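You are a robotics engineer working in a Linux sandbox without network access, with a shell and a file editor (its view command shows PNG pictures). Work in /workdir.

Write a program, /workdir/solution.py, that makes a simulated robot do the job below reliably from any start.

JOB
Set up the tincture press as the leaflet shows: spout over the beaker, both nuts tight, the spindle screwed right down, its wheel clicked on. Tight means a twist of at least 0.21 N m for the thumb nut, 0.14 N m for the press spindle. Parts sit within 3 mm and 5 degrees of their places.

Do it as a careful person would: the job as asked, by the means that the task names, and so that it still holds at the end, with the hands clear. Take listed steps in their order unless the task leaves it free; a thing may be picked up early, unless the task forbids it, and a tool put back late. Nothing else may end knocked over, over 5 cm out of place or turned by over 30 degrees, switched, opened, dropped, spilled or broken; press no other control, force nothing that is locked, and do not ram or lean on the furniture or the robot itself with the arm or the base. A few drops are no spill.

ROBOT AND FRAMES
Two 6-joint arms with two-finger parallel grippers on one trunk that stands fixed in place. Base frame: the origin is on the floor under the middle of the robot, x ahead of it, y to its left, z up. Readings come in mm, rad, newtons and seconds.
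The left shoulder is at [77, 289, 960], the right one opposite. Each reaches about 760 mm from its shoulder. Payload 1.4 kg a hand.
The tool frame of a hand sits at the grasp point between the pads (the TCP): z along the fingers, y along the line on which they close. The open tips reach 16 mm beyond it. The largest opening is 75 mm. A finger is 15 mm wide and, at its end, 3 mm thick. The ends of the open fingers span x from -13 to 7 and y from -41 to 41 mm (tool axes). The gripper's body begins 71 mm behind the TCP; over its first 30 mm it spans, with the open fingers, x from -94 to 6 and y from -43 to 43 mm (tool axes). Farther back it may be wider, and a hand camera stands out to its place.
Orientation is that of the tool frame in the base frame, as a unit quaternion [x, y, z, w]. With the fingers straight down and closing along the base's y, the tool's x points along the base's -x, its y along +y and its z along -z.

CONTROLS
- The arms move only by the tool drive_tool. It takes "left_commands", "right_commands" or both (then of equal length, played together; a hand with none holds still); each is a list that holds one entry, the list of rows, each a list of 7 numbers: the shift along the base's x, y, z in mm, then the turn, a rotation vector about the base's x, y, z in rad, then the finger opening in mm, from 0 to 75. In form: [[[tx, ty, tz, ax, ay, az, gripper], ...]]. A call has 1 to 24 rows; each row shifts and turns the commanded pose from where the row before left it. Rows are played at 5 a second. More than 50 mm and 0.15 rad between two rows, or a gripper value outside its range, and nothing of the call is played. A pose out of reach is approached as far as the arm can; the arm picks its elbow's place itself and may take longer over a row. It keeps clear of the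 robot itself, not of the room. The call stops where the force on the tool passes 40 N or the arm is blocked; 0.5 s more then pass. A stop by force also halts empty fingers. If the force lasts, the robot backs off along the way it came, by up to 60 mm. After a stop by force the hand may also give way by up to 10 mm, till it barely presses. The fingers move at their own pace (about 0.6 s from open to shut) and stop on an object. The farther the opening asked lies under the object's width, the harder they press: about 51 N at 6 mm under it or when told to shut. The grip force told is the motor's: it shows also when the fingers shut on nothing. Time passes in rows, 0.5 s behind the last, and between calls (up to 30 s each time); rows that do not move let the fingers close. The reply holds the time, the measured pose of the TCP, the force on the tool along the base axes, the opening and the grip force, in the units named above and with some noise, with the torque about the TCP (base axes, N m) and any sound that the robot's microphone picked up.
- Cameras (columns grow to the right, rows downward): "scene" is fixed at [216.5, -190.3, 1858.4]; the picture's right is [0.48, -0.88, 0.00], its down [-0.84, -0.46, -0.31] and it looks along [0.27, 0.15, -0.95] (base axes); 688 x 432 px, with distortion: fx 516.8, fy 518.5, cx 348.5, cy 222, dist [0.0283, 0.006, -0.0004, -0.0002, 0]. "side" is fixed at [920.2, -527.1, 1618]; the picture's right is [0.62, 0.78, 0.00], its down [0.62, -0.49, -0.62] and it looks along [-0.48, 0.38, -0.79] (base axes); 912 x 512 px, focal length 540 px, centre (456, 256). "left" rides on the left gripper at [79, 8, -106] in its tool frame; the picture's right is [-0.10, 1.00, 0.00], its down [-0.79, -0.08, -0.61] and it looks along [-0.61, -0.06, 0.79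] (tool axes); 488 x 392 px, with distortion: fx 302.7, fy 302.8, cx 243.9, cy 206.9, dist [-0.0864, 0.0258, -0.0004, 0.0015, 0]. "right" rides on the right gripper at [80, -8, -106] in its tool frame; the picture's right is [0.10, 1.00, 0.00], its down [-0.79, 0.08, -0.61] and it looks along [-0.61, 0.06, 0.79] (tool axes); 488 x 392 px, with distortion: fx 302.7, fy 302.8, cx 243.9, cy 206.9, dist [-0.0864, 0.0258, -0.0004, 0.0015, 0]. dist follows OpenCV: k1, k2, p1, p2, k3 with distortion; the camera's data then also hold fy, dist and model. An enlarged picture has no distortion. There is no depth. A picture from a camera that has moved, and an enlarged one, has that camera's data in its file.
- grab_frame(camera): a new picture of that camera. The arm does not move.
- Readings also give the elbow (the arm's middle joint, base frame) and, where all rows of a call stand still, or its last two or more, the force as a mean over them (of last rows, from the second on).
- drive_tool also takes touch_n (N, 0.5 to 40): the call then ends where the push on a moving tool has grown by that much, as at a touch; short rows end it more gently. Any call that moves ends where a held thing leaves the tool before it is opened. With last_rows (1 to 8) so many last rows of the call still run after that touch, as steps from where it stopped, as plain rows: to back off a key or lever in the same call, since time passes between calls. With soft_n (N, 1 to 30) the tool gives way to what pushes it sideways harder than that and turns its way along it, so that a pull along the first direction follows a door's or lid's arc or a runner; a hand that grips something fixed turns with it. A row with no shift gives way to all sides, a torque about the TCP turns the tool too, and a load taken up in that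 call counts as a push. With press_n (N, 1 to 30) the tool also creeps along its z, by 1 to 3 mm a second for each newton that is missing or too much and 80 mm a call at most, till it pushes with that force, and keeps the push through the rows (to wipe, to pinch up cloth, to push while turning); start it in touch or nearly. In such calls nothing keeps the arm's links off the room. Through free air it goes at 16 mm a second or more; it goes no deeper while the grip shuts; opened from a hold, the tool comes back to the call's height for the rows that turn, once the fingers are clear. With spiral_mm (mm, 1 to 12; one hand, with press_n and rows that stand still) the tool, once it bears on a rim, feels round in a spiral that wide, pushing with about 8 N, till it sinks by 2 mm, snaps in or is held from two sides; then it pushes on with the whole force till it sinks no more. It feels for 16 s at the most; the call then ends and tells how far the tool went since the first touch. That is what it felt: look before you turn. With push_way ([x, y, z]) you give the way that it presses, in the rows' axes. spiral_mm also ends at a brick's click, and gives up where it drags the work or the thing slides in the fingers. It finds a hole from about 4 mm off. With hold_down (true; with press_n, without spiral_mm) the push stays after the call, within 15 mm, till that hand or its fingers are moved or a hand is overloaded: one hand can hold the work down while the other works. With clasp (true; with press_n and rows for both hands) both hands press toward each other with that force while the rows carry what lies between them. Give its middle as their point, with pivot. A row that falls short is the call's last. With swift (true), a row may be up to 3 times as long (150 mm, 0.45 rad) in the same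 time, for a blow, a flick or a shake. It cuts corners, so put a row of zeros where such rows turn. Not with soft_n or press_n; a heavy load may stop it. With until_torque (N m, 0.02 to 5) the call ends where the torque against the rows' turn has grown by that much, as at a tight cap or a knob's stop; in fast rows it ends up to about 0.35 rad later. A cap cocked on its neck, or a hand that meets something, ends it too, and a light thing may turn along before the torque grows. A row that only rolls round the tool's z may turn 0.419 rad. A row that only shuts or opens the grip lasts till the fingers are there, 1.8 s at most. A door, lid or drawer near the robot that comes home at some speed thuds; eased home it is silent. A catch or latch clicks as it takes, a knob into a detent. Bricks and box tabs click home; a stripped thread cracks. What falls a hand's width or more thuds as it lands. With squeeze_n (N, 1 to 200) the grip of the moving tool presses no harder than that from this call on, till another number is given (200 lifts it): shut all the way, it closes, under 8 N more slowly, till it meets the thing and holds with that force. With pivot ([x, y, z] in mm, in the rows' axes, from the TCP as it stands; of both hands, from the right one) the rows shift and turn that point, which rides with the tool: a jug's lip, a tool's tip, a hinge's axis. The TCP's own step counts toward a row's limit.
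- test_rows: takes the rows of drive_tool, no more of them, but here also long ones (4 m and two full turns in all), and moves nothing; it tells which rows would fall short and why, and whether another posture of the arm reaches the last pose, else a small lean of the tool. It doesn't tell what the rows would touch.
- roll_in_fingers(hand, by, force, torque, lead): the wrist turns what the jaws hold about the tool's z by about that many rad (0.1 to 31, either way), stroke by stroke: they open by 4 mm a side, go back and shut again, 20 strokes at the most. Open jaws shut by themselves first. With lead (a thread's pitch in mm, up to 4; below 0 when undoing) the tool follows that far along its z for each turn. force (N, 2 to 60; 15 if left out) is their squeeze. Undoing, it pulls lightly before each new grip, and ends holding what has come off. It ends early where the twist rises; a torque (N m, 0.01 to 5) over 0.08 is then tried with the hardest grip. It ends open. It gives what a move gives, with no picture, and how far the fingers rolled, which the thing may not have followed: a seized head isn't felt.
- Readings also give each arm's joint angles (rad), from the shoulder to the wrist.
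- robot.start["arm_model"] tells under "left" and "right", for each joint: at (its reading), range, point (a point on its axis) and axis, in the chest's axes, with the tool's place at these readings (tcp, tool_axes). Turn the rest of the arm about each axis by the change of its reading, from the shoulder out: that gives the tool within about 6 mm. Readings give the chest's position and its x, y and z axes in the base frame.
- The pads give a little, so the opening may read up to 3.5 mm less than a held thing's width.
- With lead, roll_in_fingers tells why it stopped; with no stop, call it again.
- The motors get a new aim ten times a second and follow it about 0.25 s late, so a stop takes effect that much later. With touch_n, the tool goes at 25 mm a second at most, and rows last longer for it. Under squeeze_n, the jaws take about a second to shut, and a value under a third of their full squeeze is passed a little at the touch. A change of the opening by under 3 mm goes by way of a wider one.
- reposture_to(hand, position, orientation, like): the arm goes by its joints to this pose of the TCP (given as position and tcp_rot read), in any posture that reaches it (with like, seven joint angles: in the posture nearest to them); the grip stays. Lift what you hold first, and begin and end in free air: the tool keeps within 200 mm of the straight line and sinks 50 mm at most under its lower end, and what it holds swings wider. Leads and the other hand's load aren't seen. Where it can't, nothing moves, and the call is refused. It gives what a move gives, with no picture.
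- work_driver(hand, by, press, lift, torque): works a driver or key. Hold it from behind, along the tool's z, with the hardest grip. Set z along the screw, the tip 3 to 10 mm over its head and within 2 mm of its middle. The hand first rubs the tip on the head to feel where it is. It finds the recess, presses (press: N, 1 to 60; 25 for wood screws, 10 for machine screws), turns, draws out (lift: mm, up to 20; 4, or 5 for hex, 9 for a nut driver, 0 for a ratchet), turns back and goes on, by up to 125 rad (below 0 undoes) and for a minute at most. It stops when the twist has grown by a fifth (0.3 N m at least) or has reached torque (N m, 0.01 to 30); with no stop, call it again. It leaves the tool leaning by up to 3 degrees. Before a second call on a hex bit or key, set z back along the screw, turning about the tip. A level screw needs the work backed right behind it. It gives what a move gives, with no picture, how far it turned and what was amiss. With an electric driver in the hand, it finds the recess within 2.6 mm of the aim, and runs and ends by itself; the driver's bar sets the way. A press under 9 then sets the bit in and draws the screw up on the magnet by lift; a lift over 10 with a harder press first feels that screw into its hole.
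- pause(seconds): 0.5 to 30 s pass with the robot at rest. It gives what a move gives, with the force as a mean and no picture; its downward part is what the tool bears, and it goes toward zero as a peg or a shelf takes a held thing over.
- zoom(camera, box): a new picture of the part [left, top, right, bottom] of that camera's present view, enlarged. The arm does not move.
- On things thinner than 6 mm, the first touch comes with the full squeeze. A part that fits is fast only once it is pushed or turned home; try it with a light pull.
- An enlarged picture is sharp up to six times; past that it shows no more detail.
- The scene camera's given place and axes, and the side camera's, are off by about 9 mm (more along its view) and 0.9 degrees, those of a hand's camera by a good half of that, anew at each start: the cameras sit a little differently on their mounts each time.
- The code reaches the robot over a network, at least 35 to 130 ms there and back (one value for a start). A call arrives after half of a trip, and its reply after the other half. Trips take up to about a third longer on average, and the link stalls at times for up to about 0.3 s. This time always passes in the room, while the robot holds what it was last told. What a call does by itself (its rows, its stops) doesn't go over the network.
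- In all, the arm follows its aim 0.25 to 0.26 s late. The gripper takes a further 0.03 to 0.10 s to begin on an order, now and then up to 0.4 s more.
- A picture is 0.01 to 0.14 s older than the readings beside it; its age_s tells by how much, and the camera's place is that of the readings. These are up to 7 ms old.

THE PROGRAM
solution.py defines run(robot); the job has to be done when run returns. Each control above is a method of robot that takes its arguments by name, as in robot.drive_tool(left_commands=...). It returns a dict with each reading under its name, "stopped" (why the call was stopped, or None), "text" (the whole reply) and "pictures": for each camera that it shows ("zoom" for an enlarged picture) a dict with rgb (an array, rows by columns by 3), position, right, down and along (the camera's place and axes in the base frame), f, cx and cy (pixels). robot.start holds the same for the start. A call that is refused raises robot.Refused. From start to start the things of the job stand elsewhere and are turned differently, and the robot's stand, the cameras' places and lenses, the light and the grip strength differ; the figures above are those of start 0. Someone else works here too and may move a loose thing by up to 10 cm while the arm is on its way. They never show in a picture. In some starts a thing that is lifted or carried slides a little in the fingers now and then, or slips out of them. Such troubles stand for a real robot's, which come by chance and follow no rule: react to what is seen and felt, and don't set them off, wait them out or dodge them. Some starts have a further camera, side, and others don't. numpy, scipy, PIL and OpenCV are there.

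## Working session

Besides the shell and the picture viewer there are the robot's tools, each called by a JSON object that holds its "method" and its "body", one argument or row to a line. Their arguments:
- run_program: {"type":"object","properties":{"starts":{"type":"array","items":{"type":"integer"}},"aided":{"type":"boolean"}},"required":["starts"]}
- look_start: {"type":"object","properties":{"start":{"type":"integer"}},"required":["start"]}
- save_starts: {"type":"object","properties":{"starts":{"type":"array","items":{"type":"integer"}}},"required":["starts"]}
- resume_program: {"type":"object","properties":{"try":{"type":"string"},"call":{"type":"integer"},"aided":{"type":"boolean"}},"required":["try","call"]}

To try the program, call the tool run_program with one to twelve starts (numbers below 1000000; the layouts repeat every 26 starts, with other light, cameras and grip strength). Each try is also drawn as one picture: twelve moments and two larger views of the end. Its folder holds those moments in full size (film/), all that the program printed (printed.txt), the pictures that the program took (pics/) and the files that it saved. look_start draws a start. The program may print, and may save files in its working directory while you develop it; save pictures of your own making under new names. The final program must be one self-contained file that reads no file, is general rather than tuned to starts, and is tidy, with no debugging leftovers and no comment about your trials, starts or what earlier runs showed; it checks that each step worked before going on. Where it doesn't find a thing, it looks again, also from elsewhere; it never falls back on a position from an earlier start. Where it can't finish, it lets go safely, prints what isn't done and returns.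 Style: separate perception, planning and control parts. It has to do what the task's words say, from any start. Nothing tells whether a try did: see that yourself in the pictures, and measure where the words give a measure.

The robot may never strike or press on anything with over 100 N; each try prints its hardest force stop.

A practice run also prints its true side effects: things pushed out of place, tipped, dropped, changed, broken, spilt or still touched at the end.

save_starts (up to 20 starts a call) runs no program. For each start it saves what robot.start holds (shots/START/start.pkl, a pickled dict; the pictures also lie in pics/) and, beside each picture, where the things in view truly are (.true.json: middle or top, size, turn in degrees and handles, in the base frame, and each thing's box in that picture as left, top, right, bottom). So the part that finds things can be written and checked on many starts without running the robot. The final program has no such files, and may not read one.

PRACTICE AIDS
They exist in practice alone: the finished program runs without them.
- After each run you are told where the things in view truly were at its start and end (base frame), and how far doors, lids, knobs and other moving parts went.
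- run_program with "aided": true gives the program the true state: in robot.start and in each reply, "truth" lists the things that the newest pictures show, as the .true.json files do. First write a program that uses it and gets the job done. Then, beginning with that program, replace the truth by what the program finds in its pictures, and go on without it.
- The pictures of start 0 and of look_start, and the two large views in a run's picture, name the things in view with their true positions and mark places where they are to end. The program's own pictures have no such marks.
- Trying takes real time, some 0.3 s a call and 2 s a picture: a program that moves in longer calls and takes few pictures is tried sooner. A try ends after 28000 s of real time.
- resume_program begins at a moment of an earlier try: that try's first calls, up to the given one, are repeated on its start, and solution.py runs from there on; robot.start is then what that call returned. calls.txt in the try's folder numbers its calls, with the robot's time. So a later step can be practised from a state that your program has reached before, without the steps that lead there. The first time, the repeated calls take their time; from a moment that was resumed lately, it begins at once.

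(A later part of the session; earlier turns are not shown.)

```bash
cd /workdir; wc -l src/*.py; ls dev runs
```

```text
    25 src/00_head.py
   372 src/10_geom.py
   270 src/20_vision.py
   204 src/30_survey.py
   144 src/40_kin.py
   540 src/50_plan.py
   240 src/60_arm.py
   261 src/70_room.py
   300 src/80_skills.py
   201 src/90_job.py
  2557 total
dev:
build.py
cal0.py
dbg.py
dry.py
geo0.py
h1.py
h2.py
h3.py
h4.py
h5.py
h6.py
h7.py
hcommon.py
kin0.py
lastrun.sh
ld.py
lg.sh
lib0.py
mont.py
plot.py
stitch0.py
sv.py
tsv.py
vis0.py

runs:
001_start0
004_start0
005_start1
006_start1
007_start0
008_start0
009_start0
010_start0
011_start15
012_start10
012_start12
012_start13
012_start14
012_start2
012_start3
012_start4
012_start6
012_start8
012_start9
013_start1
014_start1
014_start4
015_start1
015_start11
015_start8
016_start1
017_start1
018_start1
019_start1
020_start1
021_start1
022_start27
022_start53
023_start1
023_start53
023_start79
024_start1
024_start13
024_start52
025_start1
025_start13
025_start4
025_start52
025_start7
```

```bash
cd /workdir; cat src/00_head.py src/10_geom.py
```

```text
"""Sets up the tincture press with two arms.

Geometry    rigid motions and the shapes of the parts and of the hand
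Perception  finds the parts and measures their poses by fitting their outlines to pictures
Planning    arm model, clearance, choice of grasps, paths and the place for the base
Control     arm motions, the single skills and the job

Lengths are in mm, angles in rad; a pose is a 4 x 4 matrix in the base frame.
"""
import heapq
import itertools
from collections import Counter
from contextlib import suppress
from functools import cache, cached_property, partial

import cv2
import numpy as np
from scipy.optimize import least_squares
from scipy.spatial.transform import Rotation


class Setback(Exception):
    """A step did not work out; it may be tried again."""


# ======================================================================================
# Geometry
# ======================================================================================

TABLE = 740.0
BOARD_TOP = TABLE + 8.0
UP = np.array([0.0, 0.0, 1.0])
norm, inverse = np.linalg.norm, np.linalg.inv


def shift(x=0.0, y=0.0, z=0.0):
    """Translation; the arguments may be arrays."""
    x, y, z = np.broadcast_arrays(x, y, z)
    pose = np.zeros(x.shape + (4, 4)) + np.eye(4)
    pose[..., 0, 3], pose[..., 1, 3], pose[..., 2, 3] = x, y, z
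    return pose


def spin(axis, angle):
    """Rotation about 'x', 'y' or 'z'; the angle may be an array."""
    i, j = {'x': (1, 2), 'y': (2, 0), 'z': (0, 1)}[axis]
    pose = np.zeros(np.shape(angle) + (4, 4)) + np.eye(4)
    pose[..., i, i] = pose[..., j, j] = np.cos(angle)
    pose[..., j, i] = np.sin(angle)
    pose[..., i, j] = -np.sin(angle)
    return pose


def motion(vector):
    """Pose from a rotation vector and a shift."""
    pose = shift(*vector[3:])
    pose[:3, :3] = Rotation.from_rotvec(vector[:3]).as_matrix()
    return pose


def as_vector(pose):
    return np.concatenate([Rotation.from_matrix(pose[..., :3, :3]).as_rotvec(), pose[..., :3, 3]], -1)


def apply(pose, points):
    """Points (n, 3) under one pose or under an array of poses."""
    return np.asarray(points, float) @ np.swapaxes(pose[..., :3, :3], -1, -2) + pose[..., None, :3, 3]


def box_corners(low, high):
    return np.array(list(itertools.product(*zip(low, high))), float)


def place(pose, point=(0.0, 0.0, 0.0)):
    return pose[..., :3, :3] @ np.asarray(point, float) + pose[..., :3, 3]


def heading(pose):
    return np.arctan2(pose[..., 1, 0], pose[..., 0, 0])


def lean(pose):
    """Angle between the z axis of a pose and the vertical."""
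    return np.arccos(np.clip(pose[..., 2, 2], -1, 1))


def wrap(angle):
    return (angle + np.pi) % (2 * np.pi) - np.pi


def turned_about(point, rotation_vector):
    return shift(*point) @ motion(np.r_[rotation_vector, 0, 0, 0]) @ shift(*-np.asarray(point))


def between(first, last, count):
    """Poses on the straight way from first (left out) to last."""
    step = as_vector(inverse(first) @ last)
    return np.array([first @ motion(step * k / count) for k in range(1, count + 1)])


def lathe(*profile, at=(0.0, 0.0)):
    """A turned body, given by the corners (radius, height) of its section, anticlockwise."""
    return np.array(profile, float), np.array(at, float)


def ring(x, y, radius, z, step):
    """Points on a level circle, and its directions there."""
    a = np.linspace(0, 2 * np.pi, max(10, int(2 * np.pi * radius / step)), endpoint=False)
    return np.c_[x + radius * np.cos(a), y + radius * np.sin(a), z + 0 * a], np.c_[-np.sin(a), np.cos(a), 0 * a]


class Shape:
    """A rigid body of turned pieces, boxes and further edges (wires), with its origin in the middle of its foot."""

    def __init__(self, lathes=(), boxes=(), wires=()):
        self.boxes = np.array(boxes, float).reshape(-1, 2, 3)
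        self.lines = [pair for wire in wires for pair in zip(np.array(wire, float), np.array(wire[1:], float))]
        for box, k, i, j in itertools.product(self.boxes, range(3), range(2), range(2)):
            line = box.copy()
            line[:, k - 1], line[:, k - 2] = box[i, k - 1], box[j, k - 2]
            self.lines.append(line)
        circles, self.bends, flanks, tubes = [], [], [], []
        for profile, at in lathes:
            pairs = list(zip(profile, np.roll(profile, -1, 0)))
            normals = [np.array([b[1] - a[1], a[0] - b[0]]) / norm(b - a) for a, b in pairs]
            for (r, z), before, after in zip(profile, np.roll(normals, 1, 0), normals):
                if r > 0 and before @ after > 0.9:
                    self.bends.append(((*at, r, z), np.array([before, after])))
                elif r > 0:
                    circles.append((*at, r, z))
            flanks += [(*at, *a, *b) for a, b in pairs if b[1] > a[1] and min(a[0], b[0]) > 0]
            levels = np.unique(profile[:, 1])
            for low, high in zip(levels, levels[1:]):
                walls = [(a, b) for a, b in pairs if min(a[1], b[1]) <= low and max(a[1], b[1]) >= high]
                slices = 1 + int(max(abs(a[0] - b[0]) for a, b in walls) / 3)
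                cuts = np.linspace(low, high, slices + 1)
                for z0, z1 in zip(cuts, cuts[1:]):
                    radii = np.sort([[a[0] + (b[0] - a[0]) * (z - a[1]) / (b[1] - a[1]) for a, b in walls]
                                     for z in (z0, z1)])
                    inner, outer = radii[:, 0].max(), radii[:, -1].min()
                    tubes.append((*at, min(inner, outer - 0.7), outer, z0, z1))
        self.circles, self.flanks = np.reshape(circles, (-1, 4)), np.reshape(flanks, (-1, 6))
        self.tubes = np.reshape(tubes, (-1, 6))
        self.samples = {}
        points = np.vstack([self.creases(3.0)[0]] + [ring(*circle, 3.0)[0] for circle, _ in self.bends])
        self.skin = points
        self.middle = (points.min(0) + points.max(0)) / 2
        self.radius = norm(points - self.middle, axis=1).max()
        self.height = points[:, 2].max()
        self.spread = norm(points[:, :2], axis=1).max()
        self.symmetric = not self.lines and not self.circles[:, :2].any()

    def creases(self, step):
        """Points on the sharp edges, and the directions of the edges there."""
        if step not in self.samples:
            rings = [ring(*circle, step) for circle in self.circles]
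            points, tangents = [entry[0] for entry in rings], [entry[1] for entry in rings]
            for first, last in self.lines:
                count = max(1, int(norm(last - first) / step))
                points.append(first + (np.arange(count)[:, None] + 0.5) / count * (last - first))
                tangents.append(np.tile((last - first) / norm(last - first), (count, 1)))
            self.samples[step] = np.vstack(points), np.vstack(tangents)
        return self.samples[step]

    def outline(self, eye, step):
        """The creases together with the silhouettes of the turned pieces as seen from eye."""
        points, tangents = ([part] for part in self.creases(step))
        for circle, normals in self.bends:
            round_points, along = ring(*circle, step)
            view = eye - round_points
            facing = np.c_[(view * np.cross(along, UP)).sum(1), view[:, 2]] @ normals.T
            points.append(round_points[facing.prod(1) < 0])
            tangents.append(along[facing.prod(1) < 0])
        for x, y, r0, z0, r1, z1 in self.flanks:
            cosine = (r0 + (r1 - r0) * (eye[2] - z0) / (z1 - z0)) / (np.hypot(eye[0] - x, eye[1] - y) + 1e-9)
            count = int(np.hypot(r1 - r0, z1 - z0) / step)
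            if abs(cosine) < 1 and count:
                for a in np.arctan2(eye[1] - y, eye[0] - x) + np.arccos(cosine) * np.array([1, -1]):
                    out = np.array([np.cos(a), np.sin(a), 0])
                    way = (r1 - r0) * out + (z1 - z0) * UP
                    points.append([x, y, z0] + r0 * out + (np.arange(count)[:, None] + 0.5) / count * way)
                    tangents.append(np.tile(way / norm(way), (count, 1)))
        return np.vstack(points), np.vstack(tangents)

    def hides(self, points, eye, skin=0.15):
        """Which of the points have a piece of the body between them and the eye."""
        ray = (eye - points)[:, None] + 1e-9
        start = points[:, None]
        hidden = np.zeros(len(points), bool)
        if len(self.tubes):
            inner, outer, low, high = self.tubes[:, 2:].T
            ends = np.stack([(low + skin - start[..., 2]), (high - skin - start[..., 2])]) / ray[..., 2]
            near, far = np.maximum(ends.min(0), 0), np.minimum(ends.max(0), 1)
            off = start[..., :2] - self.tubes[:, :2]
            a, b, c = (ray[..., :2] ** 2).sum(-1), (off * ray[..., :2]).sum(-1), (off ** 2).sum(-1)
            least, first, last = (c + t * (2 * b + t * a) for t in (np.clip(-b / a, near, far), near, far))
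            beyond_bore = (inner == 0) | (np.maximum(first, last) > (inner + skin) ** 2)
            hidden |= ((near < far) & (least < (outer - skin) ** 2) & beyond_bore).any(1)
        if len(self.boxes):
            ends = np.stack([self.boxes[:, 0] + skin - start, self.boxes[:, 1] - skin - start]) / ray
            hidden |= (np.maximum(ends.min(0).max(-1), 0) < np.minimum(ends.max(0).min(-1), 1)).any(1)
        return hidden

    def distance(self, points):
        """Signed distance of the points from the body."""
        least = np.full(len(points), np.inf)
        for x, y, inner, outer, low, high in self.tubes:
            r = np.hypot(points[:, 0] - x, points[:, 1] - y)
            across = np.maximum(r - outer, inner - r) if inner else r - outer
            along = np.maximum(points[:, 2] - high, low - points[:, 2])
            outside = np.hypot(np.maximum(across, 0), np.maximum(along, 0))
            least = np.minimum(least, outside + np.minimum(np.maximum(across, along), 0))
        for low, high in self.boxes:
            gap = np.maximum(points - high, low - points)
            least = np.minimum(least, norm(np.maximum(gap, 0), axis=1) + np.minimum(gap.max(1), 0))
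        return least


class Easel(Shape):
    """A sheet that leans back over a foot plate; the room under it counts as filled."""

    def __init__(self, width, depth, height, top):
        x, y = width / 2, depth / 2
        super().__init__(wires=[[(-x, -y, 3), (x, -y, 3), (x, top, height), (-x, top, height), (-x, -y, 3)]])
        self.hull = Shape(boxes=[((-x, -y, 0), (x, y, height))])
        self.foot, self.normal = np.array([0, -y, 5]), np.array([0, -height, top + y]) / np.hypot(height, top + y)
        self.middle, self.radius = self.hull.middle, self.hull.radius

    def distance(self, points):
        return np.maximum(self.hull.distance(points), (points - self.foot) @ self.normal)


POST_X, POST_Y, POST_TOP, SHOULDER = 66.3, 31.3, 189.0, 103.8
RING_Y, PLATE, BEAKER_SEAT, PAN_SEAT = -39.3, 11.8, 14.0, 70.0
POST = (0, PLATE), (9, PLATE), (9, SHOULDER), (4.9, SHOULDER), (4.9, POST_TOP), (0, POST_TOP)
BAR_SEAT, BAR_TOP, BUSH_TOP = 161.8, 15.8, 21.0

SHAPES = {
    'base': Shape([lathe(*POST, at=(POST_X, POST_Y)), lathe(*POST, at=(-POST_X, POST_Y)),
                   lathe((0, PLATE), (30, PLATE), (21.9, 23), (21.9, 60.5), (30, 69.3), (30, 74.9), (24.9, 74.9),
                         (24.9, PAN_SEAT), (0, PAN_SEAT), at=(0, POST_Y)),
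                   lathe((23.3, PLATE), (26.9, PLATE), (26.9, 17.5), (23.3, 17.5), at=(0, RING_Y))],
                  [((-88, -69, 0), (88, 69, PLATE))]),
    'beaker': Shape([lathe((0, 0), (22, 0), (22, 42), (19.4, 42), (19.4, 3.6), (0, 3.6))]),
    'strainer': Shape([lathe((0, 0), (13, 0), (16, 6), (16, 14.6), (23.5, 14.6), (23.5, 23), (22.15, 23),
                             (22.15, 16), (14.7, 16), (14.7, 7), (9.5, 1.5), (0, 1.5))]),
    'pan': Shape([lathe((0, 0), (24, 0), (24, 5.5), (42, 5.5), (42, 23), (40.5, 23), (40.5, 10), (0, 10))],
                 [((7, -66.6, 7), (9.3, -41, 22.2)), ((-9.3, -66.6, 7), (-7, -41, 22.2))]),
    'basket': Shape([lathe((26.7, 0), (29, 0), (29, 56), (26.7, 56))]),
    'pouch': Shape([lathe((0, 0), (17, 0), (22.1, 2.4), (24.1, 8.5), (24.1, 35.5), (22.1, 41.6), (17, 44), (0, 44))]),
    'ram': Shape([lathe((0, 0), (25.5, 0), (25.5, 12.6), (10.8, 12.6), (10.8, 34), (0, 34))]),
    'sleeve': Shape([lathe((6.2, 0), (9.9, 0), (9.9, 58), (6.2, 58))]),
    'bar': Shape([lathe((8.6, BAR_TOP), (13, BAR_TOP), (13, BUSH_TOP), (8.6, BUSH_TOP))]
                 + [lathe((5.7, 0), (5.71, 0), (5.7, BAR_TOP), at=(x, 0)) for x in (-POST_X, POST_X)],
                 [((-82, -15, 0), (82, 15, BAR_TOP))]),
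    'nut': Shape([lathe((5.2, 0), (9, 0), (9, 4), (14.8, 4), (14.8, 16), (5.2, 16))]),
    'spindle': Shape([lathe((0, 0), (6.5, 0), (6.5, 44.7), (13.7, 44.7), (13.7, 56.8), (5.9, 56.8), (5.9, 67),
                            (0, 67))]),
    'wheel': Shape([lathe((0, 0), (12, 0), (12, 12.4), (27.5, 12.4), (27.5, 19.4), (26, 24), (0, 24))]),
    'board': Shape(boxes=[((-125, -160, 0), (125, 160, 8))]),
    'leaflet': Easel(420, 193, 265, 56),
    'ring': Shape([lathe((16.6, 0), (24, 0), (24, 17), (16.6, 17))]),
    'block': Shape([lathe((7.6, 23.9), (7.61, 23.9), (7.6, 24))], [((-20, -20, 0), (20, 20, 24))]),
    'pin': Shape([lathe((0, 0), (4.5, 0), (4.5, 14), (0, 14))]),
    'trunk': Shape([lathe((0, 860), (35, 860), (35, 1800), (0, 1800), at=(-60, 0))],
                   [((-100, -415, 790), (162, 415, 858))]),
    'finger': Shape(wires=[[(5.8, 0, 15.1), (5.8, 2.7, 15.1), (5.8, 5.2, 1.1), (6, 7.4, -12), (6.2, 12.6, -24.9),
                            (6, 18.6, -38.9)],
                           [(-5.1, 0, 15.1), (-12.8, 0, 7.1), (-23.2, 0.3, -4.9), (-38, 1.4, -20.9), (-49, 2, -35)]]),
}


class Thing:
    """A body in the room, as far as it is known."""

    def __init__(self, kind, pose):
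        self.kind, self.pose = kind, pose

    @property
    def shape(self):
        return SHAPES[self.kind]

    @property
    def middle(self):
        return place(self.pose, self.shape.middle)


# The leans, in degrees, in which a part can rest on a level face.
RESTS = {'beaker': (0, 90, 180), 'strainer': (0, 47, 180), 'pan': (0, 180), 'basket': (0, 90), 'pouch': (0, 90),
         'ram': (0, 124.5, 180), 'sleeve': (0, 90), 'bar': (0,), 'nut': (0, 90, 180), 'spindle': (0, 81),
         'wheel': (0, 38.5, 90, 180)}


REVERSIBLE = 'basket', 'pouch', 'sleeve'


def levelled(part):
    """The part's pose, tipped about its middle into the nearest of its rests."""
    tip = min((np.radians(RESTS[part.kind]) - lean(part.pose)), key=abs)
    axis = np.cross(UP, part.pose[:3, 2]) + 1e-12
    pose = turned_about(part.middle, tip * axis / norm(axis)) @ part.pose
    if part.shape.symmetric and abs(pose[2, 2]) < 0.9:
        pose = pose @ spin('z', np.arctan2(-pose[2, 1], -pose[2, 0]))
    return pose


def upright(part):
    return lean(part.pose) < 0.6


def reversed_part(part):
    """The part turned end for end."""
    return Thing(part.kind, part.pose @ shift(z=part.shape.height) @ spin('y', np.pi))


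def resting_poses(kind, angle, turns):
    """Poses, one for each turn about the vertical, of a part that leans by angle on the plane z = 0."""
    poses = turns @ spin('y', angle) @ shift(*-SHAPES[kind].middle)
    return shift(z=-apply(poses[0], SHAPES[kind].skin)[:, 2].min()) @ poses


def yaws(count, whole=2 * np.pi):
    return spin('z', np.arange(count) * whole / count)


def ground(points, things):
    """Height of the table, a board or the base's plate under each point."""
    height = np.full(points.shape[:-1], TABLE)
    for thing in things:
        if thing.kind in ('board', 'base'):
            corner = thing.shape.boxes[0, 1]
            inside = (corner[:2] - abs(apply(inverse(thing.pose), points)[..., :2])).min(-1)
            height = np.maximum(height, TABLE + corner[2] * np.clip(inside / 2 + 0.5, 0, 1))
    return height


def rest(part, things, tipping=True):
    """The pose in which the part comes to rest where it is; over an edge it tips as long as that lowers it."""
    pose = levelled(part)
    points = apply(pose, part.shape.skin) - part.middle
    if not tipping:
        return shift(z=ground(part.middle[None], things)[0] - part.middle[2] - points[:, 2].min()) @ pose
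    points = points[points[:, 2] < points[:, 2].min() + 20]
    ways, tips = np.arange(24) * np.pi / 12, np.radians(np.arange(0, 36, 2))
    turns = spin('z', ways)[:, None] @ spin('y', tips) @ spin('z', -ways)[:, None]
    tipped = apply(turns, points) + part.middle
    rises = (ground(tipped, things) - tipped[..., 2]).max(-1)
    falling = np.cumprod(rises < np.minimum.accumulate(rises, 1) + 0.6, 1) > 0
    best = np.unravel_index(np.where(falling, rises + 2 * tips, np.inf).argmin(), rises.shape)
    return shift(*part.middle + rises[best] * UP) @ turns[best] @ shift(*-part.middle) @ pose


FINGERTIP = 16.0
FINGER_BACK = (-72, -57, -52, -39, -17, 8, 16), (-96, -96, -75, -50, -30, -10, -3)
FINGER_THICKNESS = (-44, -26, -11, 1, 16), (25, 14, 8, 5, 3)


def finger_balls():
    """Balls (x, y, z, radius) that fill the finger on the +y side of the shut hand."""
    balls, z = [], FINGERTIP - 2
    while z > -72:
        r = max(2.0, np.interp(z, *FINGER_THICKNESS) / 2)
        back = np.interp(z, *FINGER_BACK)
        balls += [(x, r, z, r) for x in np.linspace(back + r, 7 - r, 1 + int((7 - back) / (1.7 * r)))]
        z -= 1.7 * r
    return np.array(balls)


FINGER = finger_balls()
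PALM = np.array([(x, y, -81, 11) for x in np.linspace(-85, -3, 6) for y in np.linspace(-34, 34, 5)]
                + [(-44, 0, z, 31) for z in (-105, -130)] + [(x, 0, -122, 12) for x in range(-10, 70, 15)]
                + [(85, 0, -120, 26), (-44, 0, -185, 56)], float)


def hand_balls(opening):
    finger = FINGER + [0, opening / 2, 0, 0]
    return np.vstack([finger, finger * [1, -1, 1, 1], PALM])


def ball_corners(centres, radii):
    """Points whose hull holds the balls."""
    ways = np.array([way for way in itertools.product((-1, 0, 1), repeat=3) if any(way)])
    ways = 1.1 * ways / norm(ways, axis=1, keepdims=True)
    return (np.array(centres)[:, None] + np.reshape(radii, (-1, 1, 1)) * ways).reshape(-1, 3)


def behind_fingers(points, eye, opening):
    """Which of the points a finger hides from the eye, all in tool axes."""
    hidden = np.zeros(len(points), bool)
    for side, depth in itertools.product((-1, 1), (0.3, 3.5, 8, 14)):
        t = (side * (opening / 2 + depth) - points[:, 1]) / (eye[1] - points[:, 1] + 1e-9)
        x, _, z = (points + t[:, None] * (eye - points)).T
        hidden |= ((t > 0) & (t < 1) & (z < FINGERTIP + 2) & (x < 9) & (x > np.interp(z, *FINGER_BACK) - 2)
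                   & (depth < np.interp(z, *FINGER_THICKNESS) + 2))
    return hidden
```

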